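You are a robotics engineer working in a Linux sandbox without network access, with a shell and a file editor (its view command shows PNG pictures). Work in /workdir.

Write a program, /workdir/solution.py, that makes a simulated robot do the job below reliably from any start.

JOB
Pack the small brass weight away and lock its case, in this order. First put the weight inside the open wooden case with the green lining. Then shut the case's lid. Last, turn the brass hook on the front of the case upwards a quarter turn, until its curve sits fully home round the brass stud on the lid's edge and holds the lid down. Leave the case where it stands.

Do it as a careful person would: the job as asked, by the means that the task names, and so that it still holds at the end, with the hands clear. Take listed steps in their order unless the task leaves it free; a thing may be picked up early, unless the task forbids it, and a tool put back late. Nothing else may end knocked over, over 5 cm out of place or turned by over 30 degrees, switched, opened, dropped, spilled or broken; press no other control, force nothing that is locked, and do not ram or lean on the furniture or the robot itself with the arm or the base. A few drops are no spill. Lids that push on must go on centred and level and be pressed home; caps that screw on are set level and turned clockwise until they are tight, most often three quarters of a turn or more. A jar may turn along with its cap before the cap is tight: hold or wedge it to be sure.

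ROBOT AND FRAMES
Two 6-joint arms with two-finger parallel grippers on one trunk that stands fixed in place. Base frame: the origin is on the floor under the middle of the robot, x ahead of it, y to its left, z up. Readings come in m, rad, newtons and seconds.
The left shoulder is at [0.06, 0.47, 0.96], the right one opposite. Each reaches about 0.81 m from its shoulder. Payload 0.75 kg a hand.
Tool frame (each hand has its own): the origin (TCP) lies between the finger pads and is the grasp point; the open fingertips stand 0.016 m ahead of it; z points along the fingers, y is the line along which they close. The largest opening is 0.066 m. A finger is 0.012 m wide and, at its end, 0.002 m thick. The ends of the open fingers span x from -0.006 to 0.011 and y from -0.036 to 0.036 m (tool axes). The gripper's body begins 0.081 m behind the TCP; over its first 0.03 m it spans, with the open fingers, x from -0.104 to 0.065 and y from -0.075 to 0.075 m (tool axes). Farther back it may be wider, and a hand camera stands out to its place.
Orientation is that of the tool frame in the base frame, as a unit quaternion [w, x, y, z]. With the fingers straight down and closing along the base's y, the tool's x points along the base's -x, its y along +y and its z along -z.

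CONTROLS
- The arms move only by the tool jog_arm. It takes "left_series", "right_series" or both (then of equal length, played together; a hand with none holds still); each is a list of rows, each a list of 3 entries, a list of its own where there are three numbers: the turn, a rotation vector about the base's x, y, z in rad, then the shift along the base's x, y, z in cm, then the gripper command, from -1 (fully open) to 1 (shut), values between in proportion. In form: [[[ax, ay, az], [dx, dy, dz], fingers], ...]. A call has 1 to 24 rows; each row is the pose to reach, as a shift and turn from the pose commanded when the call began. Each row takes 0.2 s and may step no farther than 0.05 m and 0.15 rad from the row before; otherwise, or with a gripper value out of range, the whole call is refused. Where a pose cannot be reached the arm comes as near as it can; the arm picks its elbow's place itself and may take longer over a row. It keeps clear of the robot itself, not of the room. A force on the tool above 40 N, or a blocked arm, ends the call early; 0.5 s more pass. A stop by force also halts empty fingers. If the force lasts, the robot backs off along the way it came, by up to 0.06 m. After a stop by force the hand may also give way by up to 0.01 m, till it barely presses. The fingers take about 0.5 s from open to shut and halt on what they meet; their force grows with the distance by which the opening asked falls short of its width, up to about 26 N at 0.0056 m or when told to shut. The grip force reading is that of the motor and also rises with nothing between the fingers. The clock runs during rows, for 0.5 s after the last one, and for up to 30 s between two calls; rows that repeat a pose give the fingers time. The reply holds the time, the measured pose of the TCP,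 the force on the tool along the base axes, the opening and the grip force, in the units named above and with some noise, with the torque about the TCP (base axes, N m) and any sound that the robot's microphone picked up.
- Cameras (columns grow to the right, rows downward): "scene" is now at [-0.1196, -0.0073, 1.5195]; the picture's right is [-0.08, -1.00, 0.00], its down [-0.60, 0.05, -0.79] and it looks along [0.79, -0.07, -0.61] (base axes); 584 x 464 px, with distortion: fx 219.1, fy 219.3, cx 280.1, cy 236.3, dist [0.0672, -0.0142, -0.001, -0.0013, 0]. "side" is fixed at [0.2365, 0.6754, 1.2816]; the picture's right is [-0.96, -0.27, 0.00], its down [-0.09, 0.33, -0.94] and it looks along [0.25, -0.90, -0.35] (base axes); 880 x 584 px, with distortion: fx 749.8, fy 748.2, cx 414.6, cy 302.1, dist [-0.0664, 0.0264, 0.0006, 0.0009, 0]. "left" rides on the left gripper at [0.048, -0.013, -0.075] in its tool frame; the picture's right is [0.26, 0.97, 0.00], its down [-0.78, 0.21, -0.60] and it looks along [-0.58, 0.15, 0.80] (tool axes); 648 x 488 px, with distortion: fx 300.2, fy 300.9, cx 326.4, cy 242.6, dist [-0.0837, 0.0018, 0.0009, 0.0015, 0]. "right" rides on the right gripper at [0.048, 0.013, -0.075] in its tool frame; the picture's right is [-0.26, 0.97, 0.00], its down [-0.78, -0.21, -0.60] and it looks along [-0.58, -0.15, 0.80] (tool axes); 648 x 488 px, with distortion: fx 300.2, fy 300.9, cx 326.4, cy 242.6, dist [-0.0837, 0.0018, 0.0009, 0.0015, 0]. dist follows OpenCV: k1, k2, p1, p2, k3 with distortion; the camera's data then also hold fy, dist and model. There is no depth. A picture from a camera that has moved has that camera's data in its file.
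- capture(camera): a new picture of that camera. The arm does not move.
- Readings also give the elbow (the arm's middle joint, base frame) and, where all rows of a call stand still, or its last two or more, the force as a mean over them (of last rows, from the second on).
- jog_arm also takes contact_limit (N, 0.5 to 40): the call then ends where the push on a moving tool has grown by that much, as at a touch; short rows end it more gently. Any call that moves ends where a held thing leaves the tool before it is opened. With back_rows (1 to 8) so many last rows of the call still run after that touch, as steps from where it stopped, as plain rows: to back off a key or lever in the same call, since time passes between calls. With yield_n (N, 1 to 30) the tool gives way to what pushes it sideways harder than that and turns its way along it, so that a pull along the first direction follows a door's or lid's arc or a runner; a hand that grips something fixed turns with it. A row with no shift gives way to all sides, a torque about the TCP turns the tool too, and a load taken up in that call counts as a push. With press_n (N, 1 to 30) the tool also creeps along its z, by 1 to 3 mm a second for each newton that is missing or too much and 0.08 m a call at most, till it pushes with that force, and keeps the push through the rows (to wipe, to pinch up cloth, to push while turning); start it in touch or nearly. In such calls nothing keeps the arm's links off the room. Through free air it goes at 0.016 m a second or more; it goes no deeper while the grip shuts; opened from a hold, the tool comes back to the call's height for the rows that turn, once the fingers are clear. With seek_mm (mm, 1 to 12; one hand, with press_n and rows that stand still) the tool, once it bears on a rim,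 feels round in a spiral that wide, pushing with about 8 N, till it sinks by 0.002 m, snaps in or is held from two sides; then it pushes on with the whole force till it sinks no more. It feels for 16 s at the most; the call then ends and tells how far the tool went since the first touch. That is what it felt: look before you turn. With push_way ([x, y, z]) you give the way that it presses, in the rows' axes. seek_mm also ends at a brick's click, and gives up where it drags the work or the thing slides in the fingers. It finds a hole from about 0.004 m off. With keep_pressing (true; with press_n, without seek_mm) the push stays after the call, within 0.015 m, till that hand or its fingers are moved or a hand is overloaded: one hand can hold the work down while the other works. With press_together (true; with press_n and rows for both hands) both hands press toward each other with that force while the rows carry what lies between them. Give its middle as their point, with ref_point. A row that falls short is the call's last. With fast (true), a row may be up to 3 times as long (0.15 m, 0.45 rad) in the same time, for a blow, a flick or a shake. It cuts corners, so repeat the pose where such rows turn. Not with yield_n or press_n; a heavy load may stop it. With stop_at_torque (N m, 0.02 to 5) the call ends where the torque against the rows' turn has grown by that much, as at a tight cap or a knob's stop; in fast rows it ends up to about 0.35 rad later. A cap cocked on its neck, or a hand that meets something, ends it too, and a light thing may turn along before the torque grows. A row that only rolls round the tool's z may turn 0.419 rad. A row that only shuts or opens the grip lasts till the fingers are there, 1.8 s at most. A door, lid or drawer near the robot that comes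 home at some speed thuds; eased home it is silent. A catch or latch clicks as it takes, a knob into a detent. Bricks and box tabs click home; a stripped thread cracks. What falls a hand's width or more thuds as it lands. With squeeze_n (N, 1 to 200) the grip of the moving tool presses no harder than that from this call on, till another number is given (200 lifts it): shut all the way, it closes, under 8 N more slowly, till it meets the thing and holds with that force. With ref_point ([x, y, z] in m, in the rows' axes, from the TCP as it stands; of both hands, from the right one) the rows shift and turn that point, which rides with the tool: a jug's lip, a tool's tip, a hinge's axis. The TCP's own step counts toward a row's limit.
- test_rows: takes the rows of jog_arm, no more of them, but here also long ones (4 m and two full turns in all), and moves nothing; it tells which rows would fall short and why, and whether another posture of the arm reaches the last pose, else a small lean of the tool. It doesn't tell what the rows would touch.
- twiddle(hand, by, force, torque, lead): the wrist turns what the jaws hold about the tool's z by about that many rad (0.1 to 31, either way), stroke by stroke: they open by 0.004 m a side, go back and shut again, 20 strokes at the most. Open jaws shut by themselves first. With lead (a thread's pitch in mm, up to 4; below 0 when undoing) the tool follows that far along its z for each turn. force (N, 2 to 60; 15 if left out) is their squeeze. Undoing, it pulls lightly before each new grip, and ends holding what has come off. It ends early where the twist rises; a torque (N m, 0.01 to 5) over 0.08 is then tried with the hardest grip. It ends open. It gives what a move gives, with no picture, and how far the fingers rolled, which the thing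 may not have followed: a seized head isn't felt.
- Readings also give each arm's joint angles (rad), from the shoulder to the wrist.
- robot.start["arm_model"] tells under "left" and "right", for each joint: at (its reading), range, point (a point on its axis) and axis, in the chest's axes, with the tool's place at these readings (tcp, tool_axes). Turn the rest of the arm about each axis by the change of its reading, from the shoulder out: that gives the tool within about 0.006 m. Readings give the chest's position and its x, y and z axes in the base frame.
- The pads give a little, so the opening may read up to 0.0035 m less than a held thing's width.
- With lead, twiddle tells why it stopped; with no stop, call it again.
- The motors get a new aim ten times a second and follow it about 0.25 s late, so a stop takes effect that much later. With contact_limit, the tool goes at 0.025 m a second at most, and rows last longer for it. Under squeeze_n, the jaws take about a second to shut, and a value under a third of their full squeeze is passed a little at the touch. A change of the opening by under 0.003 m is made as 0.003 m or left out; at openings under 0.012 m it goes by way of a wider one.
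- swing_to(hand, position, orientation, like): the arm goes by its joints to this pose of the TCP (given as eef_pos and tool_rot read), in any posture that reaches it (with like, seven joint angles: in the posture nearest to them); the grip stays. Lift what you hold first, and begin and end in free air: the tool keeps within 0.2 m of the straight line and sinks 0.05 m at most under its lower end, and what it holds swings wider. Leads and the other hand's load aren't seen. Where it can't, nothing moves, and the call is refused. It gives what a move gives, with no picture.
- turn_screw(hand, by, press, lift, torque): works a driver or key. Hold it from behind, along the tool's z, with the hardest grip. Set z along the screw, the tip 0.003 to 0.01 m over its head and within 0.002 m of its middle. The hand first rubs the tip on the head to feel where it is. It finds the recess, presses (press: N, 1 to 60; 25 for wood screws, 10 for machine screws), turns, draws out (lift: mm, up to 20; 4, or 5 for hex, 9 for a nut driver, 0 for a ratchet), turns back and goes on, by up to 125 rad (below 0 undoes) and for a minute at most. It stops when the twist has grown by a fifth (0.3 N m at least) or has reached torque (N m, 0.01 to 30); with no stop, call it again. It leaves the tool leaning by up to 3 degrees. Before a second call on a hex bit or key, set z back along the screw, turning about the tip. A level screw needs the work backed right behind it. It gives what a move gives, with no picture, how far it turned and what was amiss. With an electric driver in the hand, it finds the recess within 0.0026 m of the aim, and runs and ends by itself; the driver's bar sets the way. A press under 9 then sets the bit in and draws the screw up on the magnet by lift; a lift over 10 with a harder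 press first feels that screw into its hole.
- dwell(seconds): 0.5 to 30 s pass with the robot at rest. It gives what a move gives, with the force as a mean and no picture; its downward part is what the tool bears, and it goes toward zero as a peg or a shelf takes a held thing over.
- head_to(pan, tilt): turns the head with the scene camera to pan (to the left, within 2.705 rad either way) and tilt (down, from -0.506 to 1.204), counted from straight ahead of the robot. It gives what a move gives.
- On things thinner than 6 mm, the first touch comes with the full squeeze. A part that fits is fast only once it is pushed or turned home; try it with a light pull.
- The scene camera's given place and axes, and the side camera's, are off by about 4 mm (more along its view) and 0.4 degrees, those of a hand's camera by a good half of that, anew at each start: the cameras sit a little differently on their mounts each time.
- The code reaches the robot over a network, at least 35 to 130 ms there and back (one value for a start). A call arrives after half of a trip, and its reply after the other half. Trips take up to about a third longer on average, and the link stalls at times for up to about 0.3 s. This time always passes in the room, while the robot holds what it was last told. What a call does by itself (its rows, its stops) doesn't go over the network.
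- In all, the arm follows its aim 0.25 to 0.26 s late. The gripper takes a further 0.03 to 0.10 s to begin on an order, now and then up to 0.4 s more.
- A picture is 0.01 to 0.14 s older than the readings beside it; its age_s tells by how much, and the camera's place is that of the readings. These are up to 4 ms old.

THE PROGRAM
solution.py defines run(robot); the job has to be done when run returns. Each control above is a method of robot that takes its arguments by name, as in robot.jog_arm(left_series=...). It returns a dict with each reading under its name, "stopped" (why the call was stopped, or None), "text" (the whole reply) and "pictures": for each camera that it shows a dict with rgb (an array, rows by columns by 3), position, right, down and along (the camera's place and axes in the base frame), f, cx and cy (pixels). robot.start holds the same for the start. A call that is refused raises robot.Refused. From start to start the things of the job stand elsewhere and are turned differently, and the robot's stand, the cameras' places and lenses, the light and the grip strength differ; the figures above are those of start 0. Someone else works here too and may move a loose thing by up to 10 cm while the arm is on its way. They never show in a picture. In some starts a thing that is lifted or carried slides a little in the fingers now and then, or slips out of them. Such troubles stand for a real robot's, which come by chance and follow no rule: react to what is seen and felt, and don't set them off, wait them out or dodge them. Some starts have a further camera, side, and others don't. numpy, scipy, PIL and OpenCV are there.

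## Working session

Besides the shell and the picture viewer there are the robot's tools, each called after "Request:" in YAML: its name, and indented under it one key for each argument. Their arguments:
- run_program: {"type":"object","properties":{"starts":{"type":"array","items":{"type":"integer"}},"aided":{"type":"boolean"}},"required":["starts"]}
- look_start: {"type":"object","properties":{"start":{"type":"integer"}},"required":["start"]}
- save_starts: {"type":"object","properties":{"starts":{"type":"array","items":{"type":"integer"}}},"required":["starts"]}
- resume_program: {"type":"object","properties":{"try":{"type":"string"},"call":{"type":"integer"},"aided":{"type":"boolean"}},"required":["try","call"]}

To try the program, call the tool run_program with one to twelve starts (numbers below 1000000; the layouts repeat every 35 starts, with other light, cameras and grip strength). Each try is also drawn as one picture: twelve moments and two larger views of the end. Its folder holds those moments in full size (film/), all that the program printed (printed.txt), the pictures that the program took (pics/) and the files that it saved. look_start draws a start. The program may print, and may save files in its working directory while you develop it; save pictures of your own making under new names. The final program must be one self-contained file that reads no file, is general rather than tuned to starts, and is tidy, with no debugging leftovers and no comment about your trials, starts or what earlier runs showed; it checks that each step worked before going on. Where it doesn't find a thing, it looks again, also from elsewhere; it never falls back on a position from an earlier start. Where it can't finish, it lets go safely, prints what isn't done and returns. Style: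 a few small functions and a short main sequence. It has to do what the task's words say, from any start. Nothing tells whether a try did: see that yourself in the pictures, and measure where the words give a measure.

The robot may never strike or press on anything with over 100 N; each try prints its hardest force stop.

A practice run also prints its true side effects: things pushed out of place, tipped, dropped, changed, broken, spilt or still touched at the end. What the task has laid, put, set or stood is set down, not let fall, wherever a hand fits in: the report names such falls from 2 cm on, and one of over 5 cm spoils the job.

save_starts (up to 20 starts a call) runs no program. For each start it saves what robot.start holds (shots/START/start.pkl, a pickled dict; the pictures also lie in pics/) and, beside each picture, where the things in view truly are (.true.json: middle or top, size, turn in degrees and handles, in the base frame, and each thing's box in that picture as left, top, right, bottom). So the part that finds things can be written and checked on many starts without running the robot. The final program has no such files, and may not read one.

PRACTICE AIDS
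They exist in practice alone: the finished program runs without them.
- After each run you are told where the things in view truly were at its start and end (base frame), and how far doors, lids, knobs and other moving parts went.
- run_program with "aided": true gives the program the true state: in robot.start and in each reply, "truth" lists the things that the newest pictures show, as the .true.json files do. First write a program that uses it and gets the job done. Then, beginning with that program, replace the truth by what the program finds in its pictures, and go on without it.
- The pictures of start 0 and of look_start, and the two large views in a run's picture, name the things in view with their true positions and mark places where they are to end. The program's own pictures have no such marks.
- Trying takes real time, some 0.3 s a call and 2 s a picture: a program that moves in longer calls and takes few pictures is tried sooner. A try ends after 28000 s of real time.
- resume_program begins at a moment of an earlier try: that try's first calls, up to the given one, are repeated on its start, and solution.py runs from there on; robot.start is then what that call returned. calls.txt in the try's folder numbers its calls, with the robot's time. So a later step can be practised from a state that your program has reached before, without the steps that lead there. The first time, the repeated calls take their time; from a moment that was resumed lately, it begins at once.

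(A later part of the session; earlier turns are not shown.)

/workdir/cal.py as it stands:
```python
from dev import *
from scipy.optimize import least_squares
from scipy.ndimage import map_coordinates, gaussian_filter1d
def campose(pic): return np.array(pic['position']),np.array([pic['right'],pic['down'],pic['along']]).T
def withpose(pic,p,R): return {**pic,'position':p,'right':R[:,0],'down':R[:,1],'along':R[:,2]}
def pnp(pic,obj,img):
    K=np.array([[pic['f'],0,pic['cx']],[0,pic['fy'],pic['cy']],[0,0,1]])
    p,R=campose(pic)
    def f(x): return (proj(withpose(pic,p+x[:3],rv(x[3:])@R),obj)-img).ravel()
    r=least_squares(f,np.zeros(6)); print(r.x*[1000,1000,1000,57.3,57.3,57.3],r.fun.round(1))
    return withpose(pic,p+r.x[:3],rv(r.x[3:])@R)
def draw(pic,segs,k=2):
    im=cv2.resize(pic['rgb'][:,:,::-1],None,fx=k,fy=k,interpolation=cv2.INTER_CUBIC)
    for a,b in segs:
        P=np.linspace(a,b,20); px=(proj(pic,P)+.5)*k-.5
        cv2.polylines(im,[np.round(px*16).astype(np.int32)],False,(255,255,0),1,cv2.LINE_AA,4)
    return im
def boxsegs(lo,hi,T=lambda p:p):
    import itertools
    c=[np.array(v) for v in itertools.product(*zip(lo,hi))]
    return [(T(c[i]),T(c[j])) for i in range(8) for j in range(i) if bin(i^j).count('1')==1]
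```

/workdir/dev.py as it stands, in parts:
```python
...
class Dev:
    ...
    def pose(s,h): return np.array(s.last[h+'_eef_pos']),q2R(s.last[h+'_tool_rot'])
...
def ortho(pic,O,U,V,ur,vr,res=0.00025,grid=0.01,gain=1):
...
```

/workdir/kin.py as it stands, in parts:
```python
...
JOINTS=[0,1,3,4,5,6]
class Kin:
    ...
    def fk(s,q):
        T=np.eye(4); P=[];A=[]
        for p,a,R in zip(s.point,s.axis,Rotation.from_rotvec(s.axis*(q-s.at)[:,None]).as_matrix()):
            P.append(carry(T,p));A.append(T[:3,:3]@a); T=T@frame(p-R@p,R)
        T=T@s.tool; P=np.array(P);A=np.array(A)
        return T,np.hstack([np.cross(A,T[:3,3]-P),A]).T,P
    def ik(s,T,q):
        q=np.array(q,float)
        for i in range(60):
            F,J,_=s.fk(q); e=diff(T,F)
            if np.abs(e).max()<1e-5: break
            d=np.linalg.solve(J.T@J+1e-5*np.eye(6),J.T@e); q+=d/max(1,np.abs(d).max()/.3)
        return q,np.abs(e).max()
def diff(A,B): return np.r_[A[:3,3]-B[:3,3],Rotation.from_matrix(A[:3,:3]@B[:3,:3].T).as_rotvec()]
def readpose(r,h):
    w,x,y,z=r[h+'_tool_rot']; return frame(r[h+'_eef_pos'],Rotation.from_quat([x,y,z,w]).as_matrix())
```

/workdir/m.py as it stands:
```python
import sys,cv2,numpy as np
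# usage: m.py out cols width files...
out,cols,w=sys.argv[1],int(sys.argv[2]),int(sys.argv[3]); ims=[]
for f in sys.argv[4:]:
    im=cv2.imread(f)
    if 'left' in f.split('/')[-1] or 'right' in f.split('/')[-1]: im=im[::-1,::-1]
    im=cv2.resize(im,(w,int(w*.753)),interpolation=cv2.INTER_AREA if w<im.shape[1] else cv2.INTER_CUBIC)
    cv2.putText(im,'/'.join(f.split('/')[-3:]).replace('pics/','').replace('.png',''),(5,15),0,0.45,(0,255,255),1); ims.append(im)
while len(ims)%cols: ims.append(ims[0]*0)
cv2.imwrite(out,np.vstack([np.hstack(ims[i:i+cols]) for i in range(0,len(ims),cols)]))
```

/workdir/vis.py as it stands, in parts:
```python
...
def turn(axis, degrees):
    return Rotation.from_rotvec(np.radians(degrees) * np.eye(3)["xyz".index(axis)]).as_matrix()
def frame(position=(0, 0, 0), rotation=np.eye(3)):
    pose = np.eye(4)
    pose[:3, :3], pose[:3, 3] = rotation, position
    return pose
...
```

```bash
cd /workdir; cat $(ls -d runs/* | tail -1)/printed.txt | sed 's/  */ /g'
```

```text
right a lead [ 4. -18. 3. -19. -9. 15.] tau [ 0.7 0.07 -5.04 0.01 -2.95 -0. ] fkerr [-0.1 -0.2 -0. -0.7 1.4 -1.5] [8.3, 15.4, 2.2]
right b lead [ 3. 17. -19. -30. -1. 30.] tau [0.34 0.58 5. 0.48 3.04 0.07] fkerr [ 0.3 -0.1 0.6 1.6 -0.2 -0.6] [-11.3, -11.0, -0.6]
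right s1 lead [ 9. 3. -5. -30. 1. 34.] tau [-0.48 0.02 0.88 -0.1 0.31 -0.04] fkerr [ 0.3 0. 0.1 -1.3 -1.1 -0.6] [-1.3, -3.2, -0.8]
right s2 lead [ 11. -9. -4. -30. 8. 40.] tau [-0.37 -0.44 -4.04 -0.45 -2.5 -0.1 ] fkerr [-0. -0.2 -0.2 -3. -0.3 -0.4] [9.2, 8.9, 0.2]
right s3 lead [ 11. -19. -2. -31. 6. 33.] tau [ 0.09 0.41 -5. -0.16 -3.36 0.03] fkerr [ 0.2 -0.2 0.9 1.7 0.2 0. ] [11.9, 13.9, -1.7]
right s4 lead [ 10. -19. -4. -31. 4. 38.] tau [ 0.37 0.92 -4.56 -0.28 -2.98 -0.11] fkerr [ 0.2 0.2 0.7 1.7 -0.3 0.2] [11.2, 14.5, -2.0]
right s3 lead [ 5. -7. -16. -38. -6. 31.] tau [0.45 2.93 2.64 0.35 1.02 0.06] fkerr [ 0.2 0.7 0.6 0.6 -0. 1.4] [-1.5, 0.0, -5.3]
right s2 lead [ 7. 5. -20. -37. -5. 40.] tau [-0.22 2.11 4.48 0.34 2.41 0.1 ] fkerr [ 0.2 -0.3 -0.1 -3.2 0.3 -0.9] [-6.1, -7.3, -3.5]
right s1 lead [ 1. 17. -19. -23. -3. 27.] tau [-0.41 0.43 4.81 0.24 3.04 0.02] fkerr [ 0.1 0.2 0.4 -0.8 -0.2 0.7] [-9.7, -11.9, -0.3]
right s0 lead [ 3. 17. -16. -32. -9. 32.] tau [ 0.17 0.73 5.11 0.32 3.11 -0.02] fkerr [-0.1 0.1 -0.1 -2. 0.5 0.7] [-11.0, -11.2, -0.9]
right s-1 lead [ 5. 18. -16. -37. -7. 32.] tau [-0.36 0.31 4.66 0.37 2.96 0.14] fkerr [ 0.4 -0.3 0.5 0.5 -0.9 -0.6] [-10.2, -11.4, -0.1]
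right s-2 lead [ 7. 17. -22. -42. 2. 38.] tau [0.08 0.23 4.13 0.39 2.61 0.11] fkerr [ 0.5 -0.5 -0. -0.9 1.5 0.8] [-9.9, -9.6, 0.1]
right s-3 lead [ 7. 16. -19. -40. -0. 45.] tau [0.08 0.1 3.97 0.34 2.54 0.04] fkerr [ 0.3 -0.3 0.3 -1.7 0.1 0.5] [-9.8, -9.4, 0.4]
right s-4 lead [ 7. 16. -18. -48. -3. 42.] tau [-0.11 0.63 4.7 0.35 2.85 0.06] fkerr [ 0.3 0. -0.1 0.2 -0.5 -0.9] [-10.6, -10.4, -0.7]
right s-3 lead [ 14. 4. -6. -43. 7. 50.] tau [-0.35 -0.89 -1.57 -0.3 -0.91 -0.11] fkerr [ 0.3 -0.2 0.2 -0.3 0.5 -0.2] [2.8, 1.4, 1.1]
right s-2 lead [ 14. -8. -7. -36. 12. 38.] tau [ 0.02 -0.3 -3.77 -0.2 -2.34 0.02] fkerr [ 0.7 -0.4 -0.2 -0.5 -0.5 -0.4] [8.7, 8.8, 0.0]
right s-1 lead [ 12. -20. -5. -33. 7. 39.] tau [ 0.52 1.42 -3.17 -0.15 -2.44 -0.06] fkerr [ 0.5 -0.2 -0.3 -1.3 -0.7 0.2] [9.6, 11.3, -3.5]
right s0 lead [ 13. -23. -2. -33. 5. 37.] tau [-0.12 1.58 -2.87 -0.33 -2.32 -0.11] fkerr [ 0.4 -0. 0.2 0.5 -0.7 0.5] [10.0, 10.0, -4.0]
right s1 lead [ 13. -21. -5. -28. 11. 39.] tau [-0.14 0.92 -4.36 -0.36 -3.03 -0.06] fkerr [ 0.2 -0. 0.1 -1.4 -0.8 -0.6] [12.2, 12.7, -2.7]
right s2 lead [ 13. -19. -6. -27. 9. 33.] tau [-0.27 1.59 -3.76 -0.3 -2.87 -0.04] fkerr [ 0.4 -0.5 -0.2 -1.9 2. -0.7] [12.0, 12.4, -4.1]
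dwell [0.904, 0.175, 0.0, 1.799, -0.225, 0.634, 0.45] [9.1, 9.5, -2.9]
dwell [0.904, 0.173, 0.0, 1.799, -0.225, 0.634, 0.45] [7.7, 8.2, -2.9]
right away lead [ 14. -12. 4. -18. -12. 13.] tau [ 0.37 2.34 2.49 0.23 -0.46 -0.01] fkerr [ 0.5 0.1 0.1 -0.5 0.3 0.5] [0.4, 2.3, -9.7]
left a lead [ 6. -18. 4. -22. -16. 24.] tau [ 0.65 0.38 -4.21 -0.03 -2.54 -0.04] fkerr [-0.1 -0. -0.3 2.9 1.7 -1.3] [7.4, -13.7, 1.3]
left b lead [ 3. 13. -16. -34. 3. 34.] tau [-0.27 0.2 4.05 0.3 2.65 0.08] fkerr [ 0.5 -0.6 0.1 1. 1. -0.8] [-8.8, 10.1, 0.3]
left s1 lead [ 8. 1. -4. -22. 11. 28.] tau [-0.21 -0.58 -2.01 -0.29 -1.28 -0.12] fkerr [ 0.5 -0.1 -0.1 1.7 0.2 1.8] [4.1, -3.4, 0.5]
left s2 lead [ 9. -11. -6. -24. 13. 21.] tau [-0.01 -0.19 -3.59 -0.08 -2.33 0.1 ] fkerr [-0. -0.1 -0.7 -0.3 2.3 0.5] [7.8, -8.8, -0.4]
left s3 lead [ 9. -21. -0. -19. 7. 26.] tau [-0.43 0.94 -3.88 -0.46 -2.78 -0.11] fkerr [0. 0.1 0.1 1.7 0.6 2.6] [11.2, -11.3, -2.8]
left s4 lead [ 10. -22. -2. -23. 7. 26.] tau [ 0.27 1.83 -1.84 -0.1 -1.87 -0.06] fkerr [ 0.1 -0.2 0.5 0.4 -1. -2. ] [6.8, -8.7, -4.7]
left s3 lead [ 4. -10. -14. -30. -1. 25.] tau [0.51 2.4 2.41 0.45 1.08 0.14] fkerr [0.2 0.1 0.3 0.7 0.2 0.3] [-2.1, 0.3, -4.0]
left s2 lead [ 7. 2. -13. -28. -1. 28.] tau [-0.62 0.94 2.53 0.1 1.59 0.07] fkerr [ 0.2 0. 0.5 -1.1 -1.3 1.9] [-3.1, 5.1, -1.1]
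left s1 lead [ 6. 14. -10. -36. -10. 37.] tau [ 0.33 -0.09 3.97 0.39 2.64 0.04] fkerr [ 0.5 0.6 0.6 -0.2 -0.6 2.6] [-9.9, 9.8, 0.8]
left s0 lead [ 6. 13. -11. -34. -1. 36.] tau [-0.11 0.17 3.64 0.3 2.2 0.07] fkerr [ 0.7 0.2 -0.2 1.3 -0.6 1.5] [-8.2, 9.1, -0.3]
left s-1 lead [ 6. 13. -11. -41. -6. 46.] tau [-0.18 0.35 4.58 0.15 2.92 -0.05] fkerr [-0.2 0.1 -0. 0.9 1. -1.1] [-10.1, 11.0, -0.1]
left s-2 lead [ 3. 13. -11. -37. -9. 36.] tau [-0.03 0.2 4.51 0.37 2.85 0.08] fkerr [ 0. -0.3 0.1 1. 0.4 -2.3] [-10.7, 10.8, 0.1]
left s-3 lead [ 7. 15. -12. -44. -9. 47.] tau [ 0.23 0.29 4.42 0.27 2.78 -0.04] fkerr [ 0.1 -0. -0.1 0.8 -0.3 0.5] [-10.8, 10.0, 0.0]
left s-4 lead [ 3. 13. -12. -41. -8. 35.] tau [-0.15 0.27 4.37 0.4 2.73 0.14] fkerr [-0.2 -0.9 -0. 0.6 0.9 -0.4] [-10.5, 10.3, -0.1]
left s-3 lead [ 9. 2. -4. -37. 2. 38.] tau [ 0.11 -0.21 -0.29 -0.07 -0.37 -0.05] fkerr [ 0.1 0.1 0.1 -1.2 0. 0.3] [0.1, -0.1, -0.3]
left s-2 lead [ 10. -10. -2. -32. 7. 40.] tau [-0.03 -0.23 -3.75 -0.34 -2.37 -0.1 ] fkerr [ 0.1 -0. 0.3 0.4 1.6 -1.7] [9.0, -8.7, -0.2]
left s-1 lead [ 12. -20. -8. -29. 10. 34.] tau [ 0.21 1.17 -3.94 -0.36 -2.85 -0.15] fkerr [ 0.5 0.6 0.1 -1.2 -0.4 0.3] [11.6, -12.2, -3.2]
left s0 lead [ 15. -20. -9. -33. 13. 44.] tau [-0.17 1.23 -4.03 -0.4 -2.78 -0.11] fkerr [ 0.7 0.4 -0.1 -0.2 0.7 1.8] [12.3, -12.4, -3.0]
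left s1 lead [ 13. -19. -10. -28. 17. 34.] tau [ 0.17 1.07 -4.04 -0.24 -2.92 -0.05] fkerr [ 0.4 0.2 0.5 -1.2 0.6 0.8] [11.2, -12.5, -3.1]
left s2 lead [ 9. -21. -5. -31. 8. 33.] tau [ 0.45 0.99 -4.23 -0.16 -2.97 -0.03] fkerr [0.2 0.4 0.3 2.1 0.2 1.2] [10.8, -13.5, -2.7]
dwell [0.908, 0.178, 0.0, 1.799, -0.225, 0.635, 0.456] [9.1, -11.5, -2.5]
dwell [0.908, 0.176, 0.0, 1.801, -0.225, 0.635, 0.456] [8.4, -9.1, -3.0]
left away lead [ 16. -12. 8. -17. -15. 14.] tau [ 0.25 1.97 1.72 0.14 -0.77 0.03] fkerr [ 0.2 -0.2 0.4 -0.7 0.1 0.7] [1.3, -2.7, -8.0]
```

```bash
cd /workdir; cat > z.py <<'E'
from cal import *
import json
ims=[]
for s,cam,ym,mode in [(3,'side',.368,'xz'),(21,'side',.318,'xz'),(27,'side',.168,'yz'),(3,'scene',.368,'yz'),(23,'scene',.418,'yz'),(13,'left',.418,'xy')]:
    st=pickle.load(open(f'shots/{s}/start.pkl','rb')); p=st['pictures'][cam]
    print(s,cam,p['position']-[0,ym,.85])
    if mode=='xz': ims.append(ortho(p,[0,ym,.85],np.array([1,0,0]),np.array([0,0,1]),(.35,.95),(-.1,.45),res=.001,grid=.05,gain=1.3))
    if mode=='yz': ims.append(ortho(p,[.55,ym,.85],np.array([0,1,0]),np.array([0,0,1]),(-.3,.3),(-.1,.45),res=.001,grid=.05,gain=1.3))
    if mode=='xy': ims.append(ortho(p,[0,ym,.85],np.array([1,0,0]),np.array([0,1,0]),(.35,.95),(-.3,.25),res=.001,grid=.05,gain=1.3))
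ims=[i[:550,:600] for i in ims]
cv2.imwrite('v/a.png',np.vstack([np.hstack(ims[:3]),np.hstack(ims[3:])]))
E
python3 z.py; grep -h -o '{"name": "travelling microscope[^}]*}' shots/*/pics/*.true.json | grep -v drum | cut -c1-250 | sort | uniq | head -5
```

```text
3 side [ 0.5145 -1.0222  0.4351]
21 side [ 0.5628 -0.9704  0.4179]
27 side [-0.2049 -0.6933  0.3286]
3 scene [-0.1183 -0.3628  0.6724]
23 scene [-0.1204 -0.4231  0.6673]
13 left [ 0.2478 -0.2348  0.3361]
{"name": "travelling microscope cover", "centre": [0.733, 0.442, 1.06], "corners": [[1.043, 0.38, 0.975], [0.981, 0.594, 0.85], [0.513, 0.605, 0.85], [0.427, 0.364, 0.963]], "top_z": 1.25, "own_corners": [[0.981, 0.594, 0.85], [0.513, 0.605, 0.85], [
```

View /workdir/v/a.png

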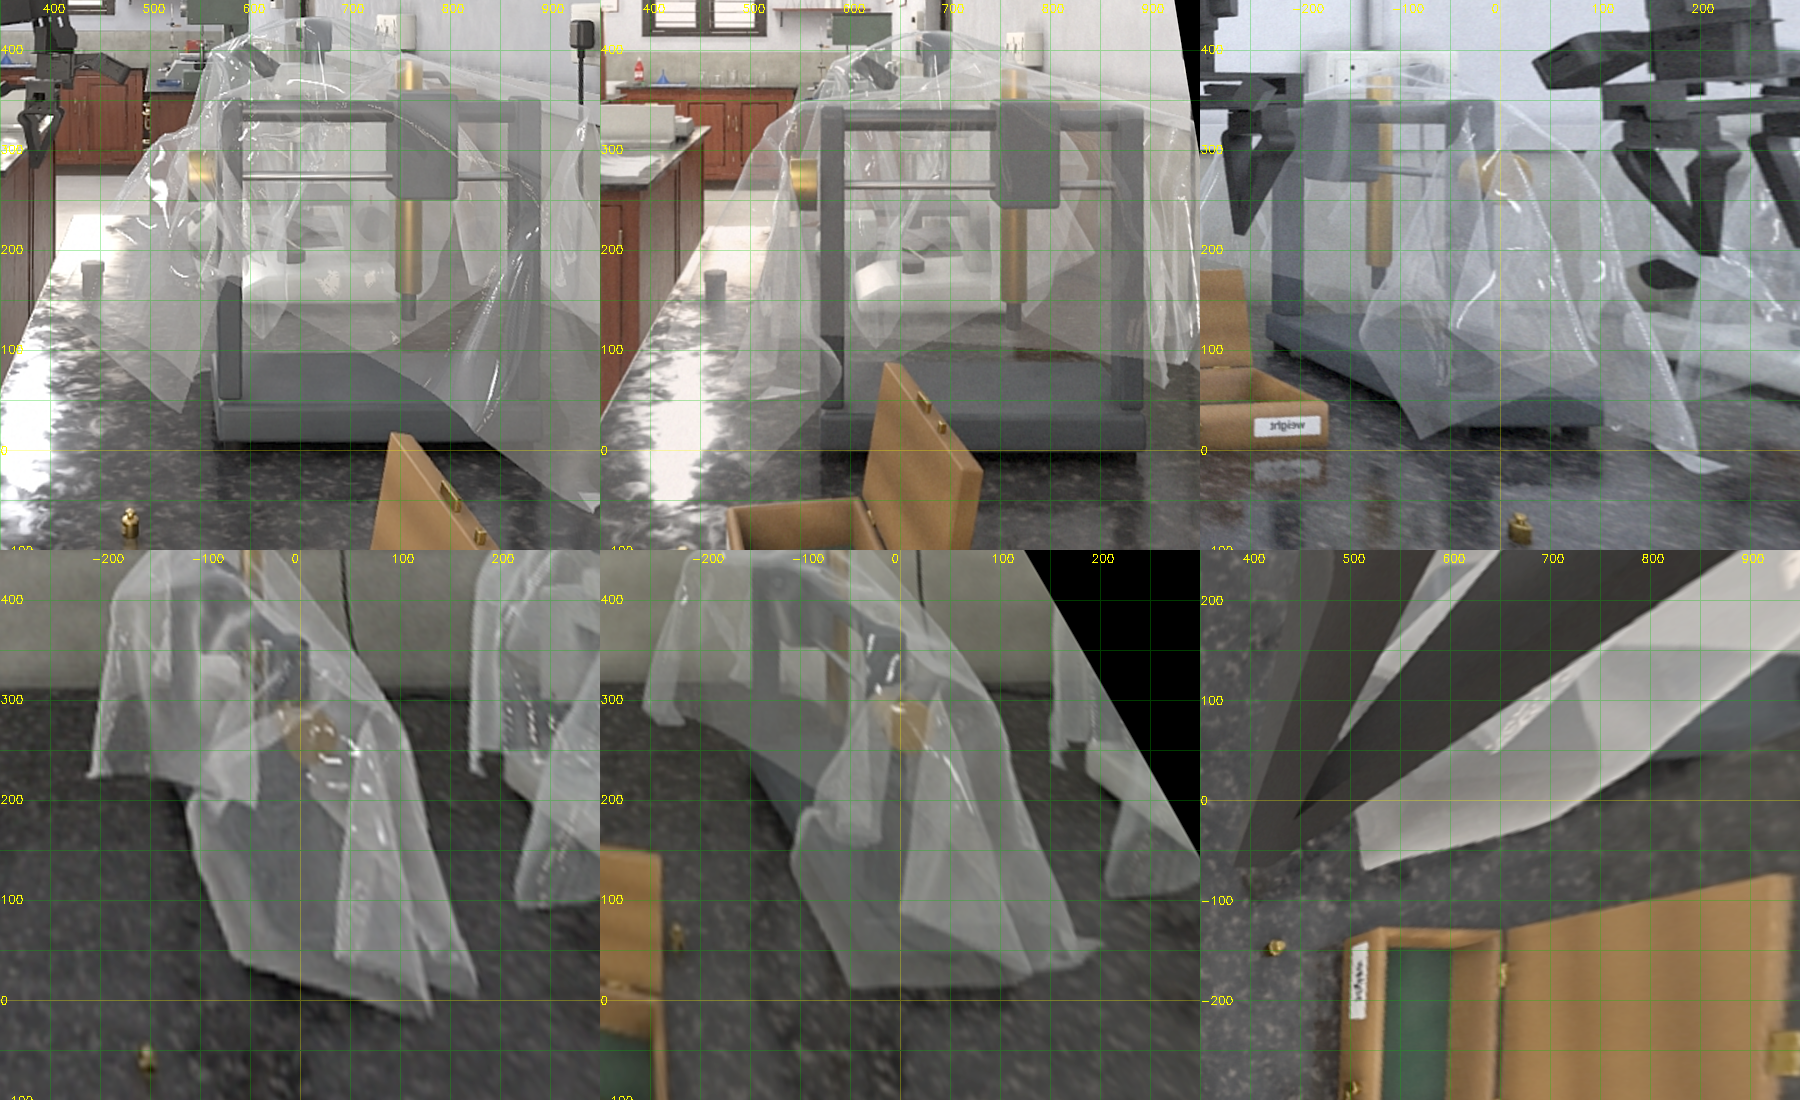

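```bash
cd /workdir
cat > ctl.py <<'E'
from kin import *
import pickle
np.set_printoptions(precision=2,suppress=True,linewidth=170)
BAND=np.array([.003,.016,.006,.004,.005,.002])
LOG=[]
def hand(tilt,heading,roll=0): return turn('z',heading)@turn('y',-tilt)@turn('x',roll)@np.diag([-1.,1,-1])
class Arm:
    def __init__(s,robot,side):
        s.robot,s.side=robot,side; s.K=Kin(robot.start,side); s.slack=np.zeros(6); s.grip=-1.; s.note(robot.start)
    def note(s,r):
        s.r=r; s.pose=readpose(r,s.side); s.q=s.K.ik(s.pose,np.array(r[s.side+'_joint angles'])[JOINTS])[0]; s.width=r[s.side+'_grip_width']
        s.force=np.array(r[s.side+'_wrist_force'])
    def send(s,qs,**k):
        base=s.K.fk(s.q+s.slack)[0]; rows=[]
        for q in qs:
            e=diff(s.K.fk(q)[0],base); rows.append([e[3:].tolist(),(100*e[:3]).tolist(),s.grip])
        r=s.robot.jog_arm(**{s.side+'_series':rows},**k); s.note(r)
        s.slack=np.clip(qs[-1]-s.q,-BAND,BAND)
        if r['stopped']: print('STOP',r['stopped']); s.slack*=0
        return r
    def move(s,T,step=0.02,astep=0.08,relax=True,**k):
        e=diff(T,s.pose); n=int(np.ceil(max(np.linalg.norm(e[:3])/step,np.linalg.norm(e[3:])/astep,1)))
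        qs=[];q=s.q;lead=s.slack; q0=s.q.copy(); sl0=s.slack.copy()
        for i in range(1,n+1):
            P=frame(s.pose[:3,3]+e[:3]*i/n,Rotation.from_rotvec(e[3:]*i/n).as_matrix()@s.pose[:3,:3])
            q2,err=s.K.ik(P,q)
            if err>1e-3: print('IK fail',err)
            lead=np.where(np.abs(q2-q)>3e-4,BAND*np.sign(q2-q),lead); qs.append(q2+lead); q=q2
        while len(qs)>19: s.send(qs[:16],**k); qs=qs[16:]
        qs+=[qs[-1]]*2
        if relax: qs+=[q]
        r=s.send(qs,**k)
        LOG.append(('move',s.side,q0,sl0,q,s.q.copy(),r))
        return diff(s.pose,T)
    def go(s,T,tol=0.001,it=4,quiet=False,**k):
        es=[]
        for i in range(it):
            e=s.move(T,**k); es.append(np.linalg.norm(e[:3])*1000)
            if np.linalg.norm(e[:3])<tol and np.linalg.norm(e[3:])<.01: break
        if not quiet: print(s.side,'go',T[:3,3]*1000,np.array(es),'F',s.force)
    def fingers(s,width,**k):
        s.grip=float(np.clip(1-2*width/0.066,-1,1)); return s.send([s.q+s.slack]*4,**k)
    def cap(s,cam=None,tag=''):
        cam=cam or s.side; r=s.robot.capture(camera=cam); pic=r['pictures'][cam]
        LOG.append(('cap',cam,s.side,s.pose.copy(),s.q.copy(),s.width,pic,tag,r.get('truth'))); return pic
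def truth_case(tr):
    T={t['name']:t for t in tr}; ax=T['weight case lid']['axis']
    return frame(np.array(T['weight case']['centre'])-[0,0,.022],turn('z',np.degrees(np.arctan2(-ax[0],ax[1]))))
def save(robot): pickle.dump((robot.start,LOG),open('log.pkl','wb'))
E
cat > solution.py <<'E'
import sys; sys.path.insert(0,'/workdir')
from ctl import *
def run(robot):
    L,R=Arm(robot,'left'),Arm(robot,'right')
    C=truth_case(robot.start['truth'])
    R.go(frame([.25,-.3,1.1],hand(0,20)))
    if abs(robot.start['pictures']['side']['position'][1]-.6754)<1e-3:
        for hd,w in ((-75,.066),(-75,.03),(-75,0),(15,0)):
            L.go(frame([.30,.33,1.10],hand(0,hd))); L.fingers(w); print(L.width); L.cap('side','shape')
        L.fingers(.066)
    L.go(frame([.25,.3,1.1],hand(0,-20))); L.cap('scene')
    for A,sg in ((L,1),(R,-1)):
        for p,t,h in [((-.2,.08,.17),10,-20),((-.16,.06,.12),25,-15),((-.12,.09,.09),35,-35),((-.15,.04,.05),40,-10),((-.11,.04,.04),45,-20),((-.10,.05,.09),40,-15),((-.04,.06,.1),35,-30)]:
            T=C@frame(np.array(p)*[1,sg,1],hand(t,h*sg))
            if np.linalg.norm(T[:3,3]-.2*T[:3,2]-[.06,.47*sg,.96])>.58: print('skip'); continue
            A.go(T); A.cap(tag='case')
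        T=A.pose.copy()
        for w in (.05,.035,.02,.01,0,.066):
            A.fingers(w); print(w,A.width,end='; '); A.cap(tag='fingers')
        A.go(frame([.25,.3*sg,1.1],hand(0,-20*sg)))
    save(robot)
E
```

```text
(no output)
```

Request:
run_program:
  starts: [0,11,16]
  aided: true

```text
start 0: the program ran to its end; ended at 178 s after 137 calls; force stops 0; side effects: none; picture: runs/005_start0/film.png
truly, at the start (base frame, m): 20 gram weight middle [0.466, 0.151, 0.86], turned 46.0 degrees; weight case middle [0.55, 0.05, 0.872], turned -90.0 degrees; weight case lid middle [0.622, 0.05, 0.947], turned to 100.0 degrees (shut 0.0, open 100.0); weight case hook middle [0.491, -0.008, 0.873], turned to 90.0 degrees (shut 0.0, open 90.0); travelling microscope screw drum middle [0.554, 0.368, 1.12], turned to 0.0 degrees (shut 0.0, open 3600.0)
truly, at the end (base frame, m): 20 gram weight middle [0.466, 0.151, 0.86], turned 46.0 degrees; weight case middle [0.55, 0.05, 0.872], turned -90.0 degrees; weight case lid middle [0.622, 0.05, 0.947], turned to 100.0 degrees (shut 0.0, open 100.0); weight case hook middle [0.491, -0.008, 0.873], turned to 90.0 degrees (shut 0.0, open 90.0); travelling microscope screw drum middle [0.554, 0.368, 1.12], turned to 0.0 degrees (shut 0.0, open 3600.0)
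truly, parts that move: weight case lid turns from 0 (shut) to 100 (open) degrees: 100 at the start, 100 to 100 on the way, 100 at the end; weight case hook turns from 0 (shut) to 90 (open) degrees: 90 at the start, 90 to 90 on the way, 90 at the end; travelling microscope screw drum turns from 0 (shut) to 3600 (open) degrees: 0 at the start, 0 to 0 on the way, 0 at the end; microscope bench third top drawer slides from 0 (shut) to 370 (open) mm: 0 at the start, 0 to 0 on the way, 0 at the end; microscope bench third upper drawer slides from 0 (shut) to 370 (open) mm: 0 at the start, 0 to 0 on the way, 0 at the end; travelling microscope carriage slides from 0 (shut) to 50 (open) mm: 0 at the start, 0 to 0 on the way, 0 at the end
right go [ 250. -300. 1100.] [4.71 1.34 0.36] F [ 3.   0.  -1.2]
left go [ 300.  330. 1100.] [2.75 2.66 3.39 3.56] F [ 3.4 -1.1  2.3]
0.066
left go [ 300.  330. 1100.] [3.42 3.15 3.09 3.08] F [ 0.5 -0.5 -0.7]
0.03
left go [ 300.  330. 1100.] [2.75 2.78 2.91 2.42] F [-1.3  2.6 -1.5]
0.0
left go [ 300.  330. 1100.] [1.84 1.59 1.85 1.75] F [ 0.4 -0.1 -0.3]
0.0
left go [ 250.  300. 1100.] [1.7  1.84 1.54 1.53] F [-0.6 -1.6 -2.3]
left go [ 350.  130. 1020.] [6.64 8.42 7.62 7.59] F [  9.9 -12.4   5.6]
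left go [390. 110. 970.] [4.66 3.12 1.8  1.62] F [ 4.4 -5.5  3.7]
left go [430. 140. 940.] [6.58 5.1  4.99 3.6 ] F [ 4.6 -6.1 -0.2]
left go [400.  90. 900.] [5.34 4.13 1.66 2.44] F [ 2.3 -4.5  0.2]
left go [440.  90. 890.] [4.8  5.57 6.55 5.44] F [ 5.3 -7.3 -0.2]
left go [450. 100. 940.] [11.51  8.19  7.92  6.5 ] F [ 4.8 -5.1  0.1]
left go [510. 110. 950.] [4.7  3.89 3.8  4.01] F [ 6.3 -5.1  1.4]
0.05 0.0495; 0.035 0.0347; 0.02 0.0195; 0.01 0.0092; 0 0.0; 0.066 0.0657; left go [ 250.  300. 1100.] [5.44 3.06 2.2  1.02] F [-2.4  0.8 -2.4]
right go [ 350.  -30. 1020.] [7.22 2.35 2.4  2.02] F [6.3 9.1 5.7]
right go [390. -10. 970.] [4.67 2.32 1.52 0.7 ] F [-1.3 -3.2 -1.5]
right go [430. -40. 940.] [6.02 6.35 6.69 5.55] F [ 4.   6.4 -1.2]
right go [400.  10. 900.] [4.35 1.94 1.56 1.1 ] F [-2.9 -5.8 -2.4]
right go [440.  10. 890.] [2.4  1.48 1.47 1.91] F [ 0.7 -2.  -0.8]
right go [450.   0. 940.] [6.91 5.42 3.8  3.47] F [4.  8.  0.3]
right go [510. -10. 950.] [2.18 1.73 2.5  2.53] F [-1.1 -2.5 -1.4]
0.05 0.0502; 0.035 0.035; 0.02 0.0201; 0.01 0.0099; 0 0.0; 0.066 0.0657; right go [ 250. -300. 1100.] [4.11 1.9  1.66 0.92] F [ 1.9  1.2 -1.8]

start 11: the program ran to its end; ended at 135 s after 105 calls; force stops 0; side effects: none; picture: runs/005_start11/film.png
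truly, at the start (base frame, m): 20 gram weight middle [0.387, 0.081, 0.86], turned -38.0 degrees; weight case middle [0.476, -0.026, 0.872], turned -90.0 degrees; weight case lid middle [0.548, -0.026, 0.947], turned to 100.0 degrees (shut 0.0, open 100.0); weight case hook middle [0.417, -0.085, 0.873], turned to 90.0 degrees (shut 0.0, open 90.0); travelling microscope screw drum middle [0.554, 0.318, 1.12], turned to 0.0 degrees (shut 0.0, open 3600.0)
truly, at the end (base frame, m): 20 gram weight middle [0.387, 0.081, 0.86], turned -38.0 degrees; weight case middle [0.476, -0.026, 0.872], turned -90.0 degrees; weight case lid middle [0.548, -0.026, 0.947], turned to 100.0 degrees (shut 0.0, open 100.0); weight case hook middle [0.417, -0.085, 0.873], turned to 90.0 degrees (shut 0.0, open 90.0); travelling microscope screw drum middle [0.554, 0.318, 1.12], turned to 0.0 degrees (shut 0.0, open 3600.0)
truly, parts that move: weight case lid turns from 0 (shut) to 100 (open) degrees: 100 at the start, 100 to 100 on the way, 100 at the end; weight case hook turns from 0 (shut) to 90 (open) degrees: 90 at the start, 90 to 90 on the way, 90 at the end; travelling microscope screw drum turns from 0 (shut) to 3600 (open) degrees: 0 at the start, 0 to 0 on the way, 0 at the end; microscope bench third top drawer slides from 0 (shut) to 370 (open) mm: 0 at the start, 0 to 0 on the way, 0 at the end; microscope bench third upper drawer slides from 0 (shut) to 370 (open) mm: 0 at the start, 0 to 0 on the way, 0 at the end
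right go [ 250. -300. 1100.] [3.23 1.67 4.33 1.36] F [-0.5  1.1 -2. ]
left go [ 250.  300. 1100.] [4.53 0.3 ] F [ 1.3 -2.2  2.2]
left go [ 276.   54. 1020.] [5.46 4.68 0.99] F [ 5.3 -7.8  5.5]
left go [316.  34. 970.] [3.74 1.48 1.6  1.56] F [ 1.1 -3.8 -0.1]
left go [356.  64. 940.] [1.75 2.01 1.78 2.52] F [-1.2  0.9 -4.1]
left go [326.  14. 900.] [2.45 1.02 1.16 0.81] F [ 3.2 -9.3  0.6]
left go [366.  14. 890.] [2.1  1.28 1.1  1.21] F [ 4.3 -9.8  1.4]
left go [376.  24. 940.] [5.26 6.41 6.91 6.1 ] F [ 1.3 -1.8 -3.4]
left go [436.  34. 950.] [3.   2.66 2.5  2.87] F [ 0.7 -2.8 -0.8]
0.05 0.05; 0.035 0.0351; 0.02 0.0199; 0.01 0.0101; 0 0.0; 0.066 0.0657; left go [ 250.  300. 1100.] [9.51 1.3  1.71 1.5 ] F [ 1.6 -1.1 -1.5]
right go [ 276. -106. 1020.] [4.24 0.52] F [1.8 3.6 2.9]
right go [316. -86. 970.] [2.76 2.01 1.54 2.22] F [4.5 6.7 2.1]
right go [ 356. -116.  940.] [2.62 3.25 1.87 1.35] F [ 3.4  4.7 -2. ]
right go [326. -66. 900.] [5.   1.16 0.54] F [ 1.   0.1 -0.7]
right go [366. -66. 890.] [3.65 1.55 2.   2.2 ] F [-0.1  3.2 -1.5]
right go [376. -76. 940.] [3.77 2.92 2.6  1.16] F [4.1 9.4 2.1]
right go [436. -86. 950.] [4.87 1.77 1.99 1.37] F [3.2 2.3 2.1]
0.05 0.05; 0.035 0.0351; 0.02 0.0199; 0.01 0.0101; 0 0.0; 0.066 0.0659; right go [ 250. -300. 1100.] [6.23 3.34 1.37 1.14] F [-5.2 -4.7 -7.1]

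start 16: the program ran to its end; ended at 136 s after 106 calls; force stops 0; side effects: none; picture: runs/005_start16/film.png
truly, at the start (base frame, m): 20 gram weight middle [0.459, 0.143, 0.86], turned 109.0 degrees; weight case middle [0.489, -0.009, 0.872], turned -97.0 degrees; weight case lid middle [0.561, -0.018, 0.947], turned to 100.0 degrees (shut 0.0, open 100.0); weight case hook middle [0.423, -0.059, 0.873], turned to 90.0 degrees (shut 0.0, open 90.0); travelling microscope screw drum middle [0.604, 0.368, 1.12], turned to 0.0 degrees (shut 0.0, open 3600.0)
truly, at the end (base frame, m): 20 gram weight middle [0.459, 0.143, 0.86], turned 109.0 degrees; weight case middle [0.489, -0.009, 0.872], turned -97.0 degrees; weight case lid middle [0.561, -0.018, 0.947], turned to 100.0 degrees (shut 0.0, open 100.0); weight case hook middle [0.423, -0.059, 0.873], turned to 90.0 degrees (shut 0.0, open 90.0); travelling microscope screw drum middle [0.604, 0.368, 1.12], turned to 0.0 degrees (shut 0.0, open 3600.0)
truly, parts that move: weight case lid turns from 0 (shut) to 100 (open) degrees: 100 at the start, 100 to 100 on the way, 100 at the end; weight case hook turns from 0 (shut) to 90 (open) degrees: 90 at the start, 90 to 90 on the way, 90 at the end; travelling microscope screw drum turns from 0 (shut) to 3600 (open) degrees: 0 at the start, 0 to 0 on the way, 0 at the end; microscope bench third top drawer slides from 0 (shut) to 370 (open) mm: 0 at the start, 0 to 0 on the way, 0 at the end; microscope bench third upper drawer slides from 0 (shut) to 370 (open) mm: 0 at the start, 0 to 0 on the way, 0 at the end
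right go [ 250. -300. 1100.] [4.96 1.34 3.37 1.51] F [-1.9 -0.3 -6.6]
left go [ 250.  300. 1100.] [3.79 0.64] F [-1.   1.6 -5.9]
left go [ 301.12   96.36 1020.  ] [4.47 1.23 1.03 0.7 ] F [ 5.3 -8.5  4.3]
left go [338.17  71.32 970.  ] [1.97 1.97 1.8  2.26] F [ 0.6 -1.2 -1.1]
left go [381.74  95.86 940.  ] [2.82 2.11 2.08 2.6 ] F [ 0.8 -2.4 -1.2]
left go [345.48  50.19 900.  ] [4.11 1.29 1.15 1.67] F [ 2.1 -2.  -3. ]
left go [385.14  44.98 890.  ] [2.58 0.58] F [ 1.9 -4.5  0.5]
left go [396.36  53.59 940.  ] [4.33 3.01 3.95 3.21] F [ 1.7 -3.6 -1.3]
left go [457.15  55.7  950.  ] [4.27 1.9  0.91] F [ 4.5 -4.   2.2]
0.05 0.0501; 0.035 0.035; 0.02 0.0199; 0.01 0.0101; 0 0.0; 0.066 0.0661; left go [ 250.  300. 1100.] [6.27 2.99 1.2  1.12] F [ 2.  -0.3  1.8]
right go [ 280.29  -62.28 1020.  ] [6.2  2.21 1.35 1.07] F [1.3 3.4 3.1]
right go [322.55 -47.66 970.  ] [3.6  3.86 3.26 3.29] F [2.1 8.  1.4]
right go [358.3  -82.61 940.  ] [3.73 3.24 2.16 1.39] F [ 1.5  1.6 -2. ]
right go [335.07 -29.13 900.  ] [2.23 2.27 2.09 1.23] F [ 1.   1.  -0.2]
right go [374.73 -34.34 890.  ] [5.45 4.66 3.32 2.45] F [ 3.4  7.  -0.8]
right go [383.34 -45.55 940.  ] [3.9  4.07 2.95 2.32] F [3.1 9.3 1.2]
right go [441.53 -63.28 950.  ] [6.01 5.21 4.4  5.84] F [ 4.2  8.1 -0.1]
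0.05 0.0501; 0.035 0.035; 0.02 0.0199; 0.01 0.0101; 0 0.0; 0.066 0.0661; right go [ 250. -300. 1100.] [8.37 1.16 1.6  0.88] F [-2.8 -2.5 -4.3]
```

```bash
cd /workdir; cat > z.py <<'E'
from ctl import *
np.set_printoptions(precision=0,suppress=True,linewidth=170)
st,log=pickle.load(open('runs/005_start0/log.pkl','rb'))
mv=[l for l in log if l[0]=='move']
for l in mv[3:7]+mv[23:27]+mv[39:47]:
    _,side,q0,sl0,qt,q1,r=l
    print(side,'want',(qt-q0)*1000,'sl0',sl0*1000,'got',(q1-q0)*1000,'err',(q1-qt)*1000,r[side+'_wrist_force'],r['time'])
E
python3 z.py | sed 's/  */ /g'; cat > z.py <<'E'
from ctl import *
from dev import ortho
st,log=pickle.load(open('runs/005_start0/log.pkl','rb'))
ims=[]
for l in log:
    if l[0]=='cap' and l[7]=='shape':
        T=l[3]; u=T[:3,1] if len(ims)<3 else T[:3,0]
        ims.append(ortho(l[6],T[:3,3],u,-T[:3,2],(-0.09,0.09),(-0.03,0.13),res=0.0002,gain=2.2))
cv2.imwrite('v/a.png',np.vstack([np.hstack(ims[:2]),np.hstack(ims[2:])]))
E
python3 z.py
```

```text
left want [ -511. -407. 505. -2. -108. -1820.] sl0 [0. 0. 0. 0. 0. 0.] got [ -527. -394. 484. 19. -79. -1832.] err [-16. 13. -21. 21. 29. -11.] [-2.7, 2.2, -4.5] 10.5
left want [ 16. -13. 21. -21. -29. 11.] sl0 [ 3. -13. 6. -4. -5. 2.] got [ 9. 0. 13. -17. -24. 7.] err [-7. 13. -8. 5. 5. -4.] [5.3, -1.6, 6.3] 11.8
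left want [ 7. -13. 8. -5. -5. 4.] sl0 [ 3. -13. 6. -4. -5. 2.] got [ 8. -1. 6. -6. -4. 4.] err [ 1. 12. -2. -2. 1. 0.] [3.1, 0.5, 0.6] 13.2
left want [ -1. -12. 2. 2. -1. -0.] sl0 [ -1. -12. 2. 2. -1. -0.] got [-0. -1. 1. 2. -2. 0.] err [ 1. 12. -1. 1. -1. 0.] [3.4, -1.1, 2.3] 14.5
left want [ 176. 531. -326. -90. -357. 184.] sl0 [ 0. -6. 2. 4. -1. -2.] got [ 172. 549. -332. -88. -347. 178.] err [-4. 18. -6. 2. 10. -6.] [1.3, -0.9, -0.5] 53.4
left want [ 4. -18. 6. -2. -10. 6.] sl0 [ 3. -16. 6. -2. -5. 2.] got [ 2. 1. 5. -2. -16. 5.] err [-2. 19. -0. 0. -6. -0.] [6.8, -7.8, 3.0] 54.7
left want [ 2. -19. 0. -0. 6. 0.] sl0 [ 2. -16. 0. -0. 5. 0.] got [-0. -3. 1. 1. 3. -1.] err [-2. 16. 1. 2. -3. -1.] [6.4, -7.6, 2.9] 56.1
left want [ 2. -16. -1. -2. 3. 1.] sl0 [ 2. -16. -1. -2. 3. 1.] got [ 2. -1. 2. -2. -2. 0.] err [-0. 15. 3. 0. -5. -1.] [9.9, -12.4, 5.6] 57.4
left want [-103. 29. 34. -212. -239. 5.] sl0 [-1. -4. 1. -4. -5. 2.] got [-103. 38. 33. -206. -242. -3.] err [ 0. 9. -1. 6. -4. -9.] [-1.3, -0.1, 0.0] 78.1
left want [-0. -9. 1. -6. 4. 9.] sl0 [-0. -9. 1. -4. 4. 2.] got [ 0. -1. 6. -14. 0. 20.] err [ 0. 8. 5. -9. -4. 12.] [0.8, -1.5, -0.4] 79.5
left want [ -0. -8. -5. 9. 4. -12.] sl0 [-0. -8. -5. 4. 4. -2.] got [ 1. 1. -1. 12. 3. -15.] err [ 1. 8. 4. 3. -1. -3.] [1.6, -1.6, -1.5] 80.8
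left want [-1. -8. -4. -3. 1. 3.] sl0 [-1. -8. -4. -3. 1. 2.] got [-2. -0. -1. -9. 2. 12.] err [-1. 8. 3. -6. 1. 9.] [5.3, -7.3, -0.2] 82.3
left want [ -27. -70. -143. 396. 195. -378.] sl0 [ 1. -8. -3. 4. -1. -2.] got [ -31. -51. -140. 406. 191. -397.] err [ -5. 19. 2. 10. -4. -19.] [4.2, -4.7, -2.1] 84.1
left want [ 5. -19. -2. -10. 4. 19.] sl0 [ 3. -16. -2. -4. 4. 2.] got [ 1. -1. -6. -17. 3. 29.] err [-4. 18. -3. -7. -1. 11.] [8.8, -11.0, 0.6] 85.5
left want [ 4. -18. 3. 7. 1. -11.] sl0 [ 3. -16. 3. 4. 1. -2.] got [ 5. -4. 5. 4. -2. -12.] err [ 1. 14. 2. -3. -3. -1.] [3.4, -6.0, -2.1] 86.8
left want [ -1. -14. -2. 3. 3. 1.] sl0 [ -1. -14. -2. 3. 3. 1.] got [ 0. 0. -7. 5. 11. 3.] err [ 1. 14. -5. 2. 8. 1.] [4.8, -5.1, 0.1] 88.2
```

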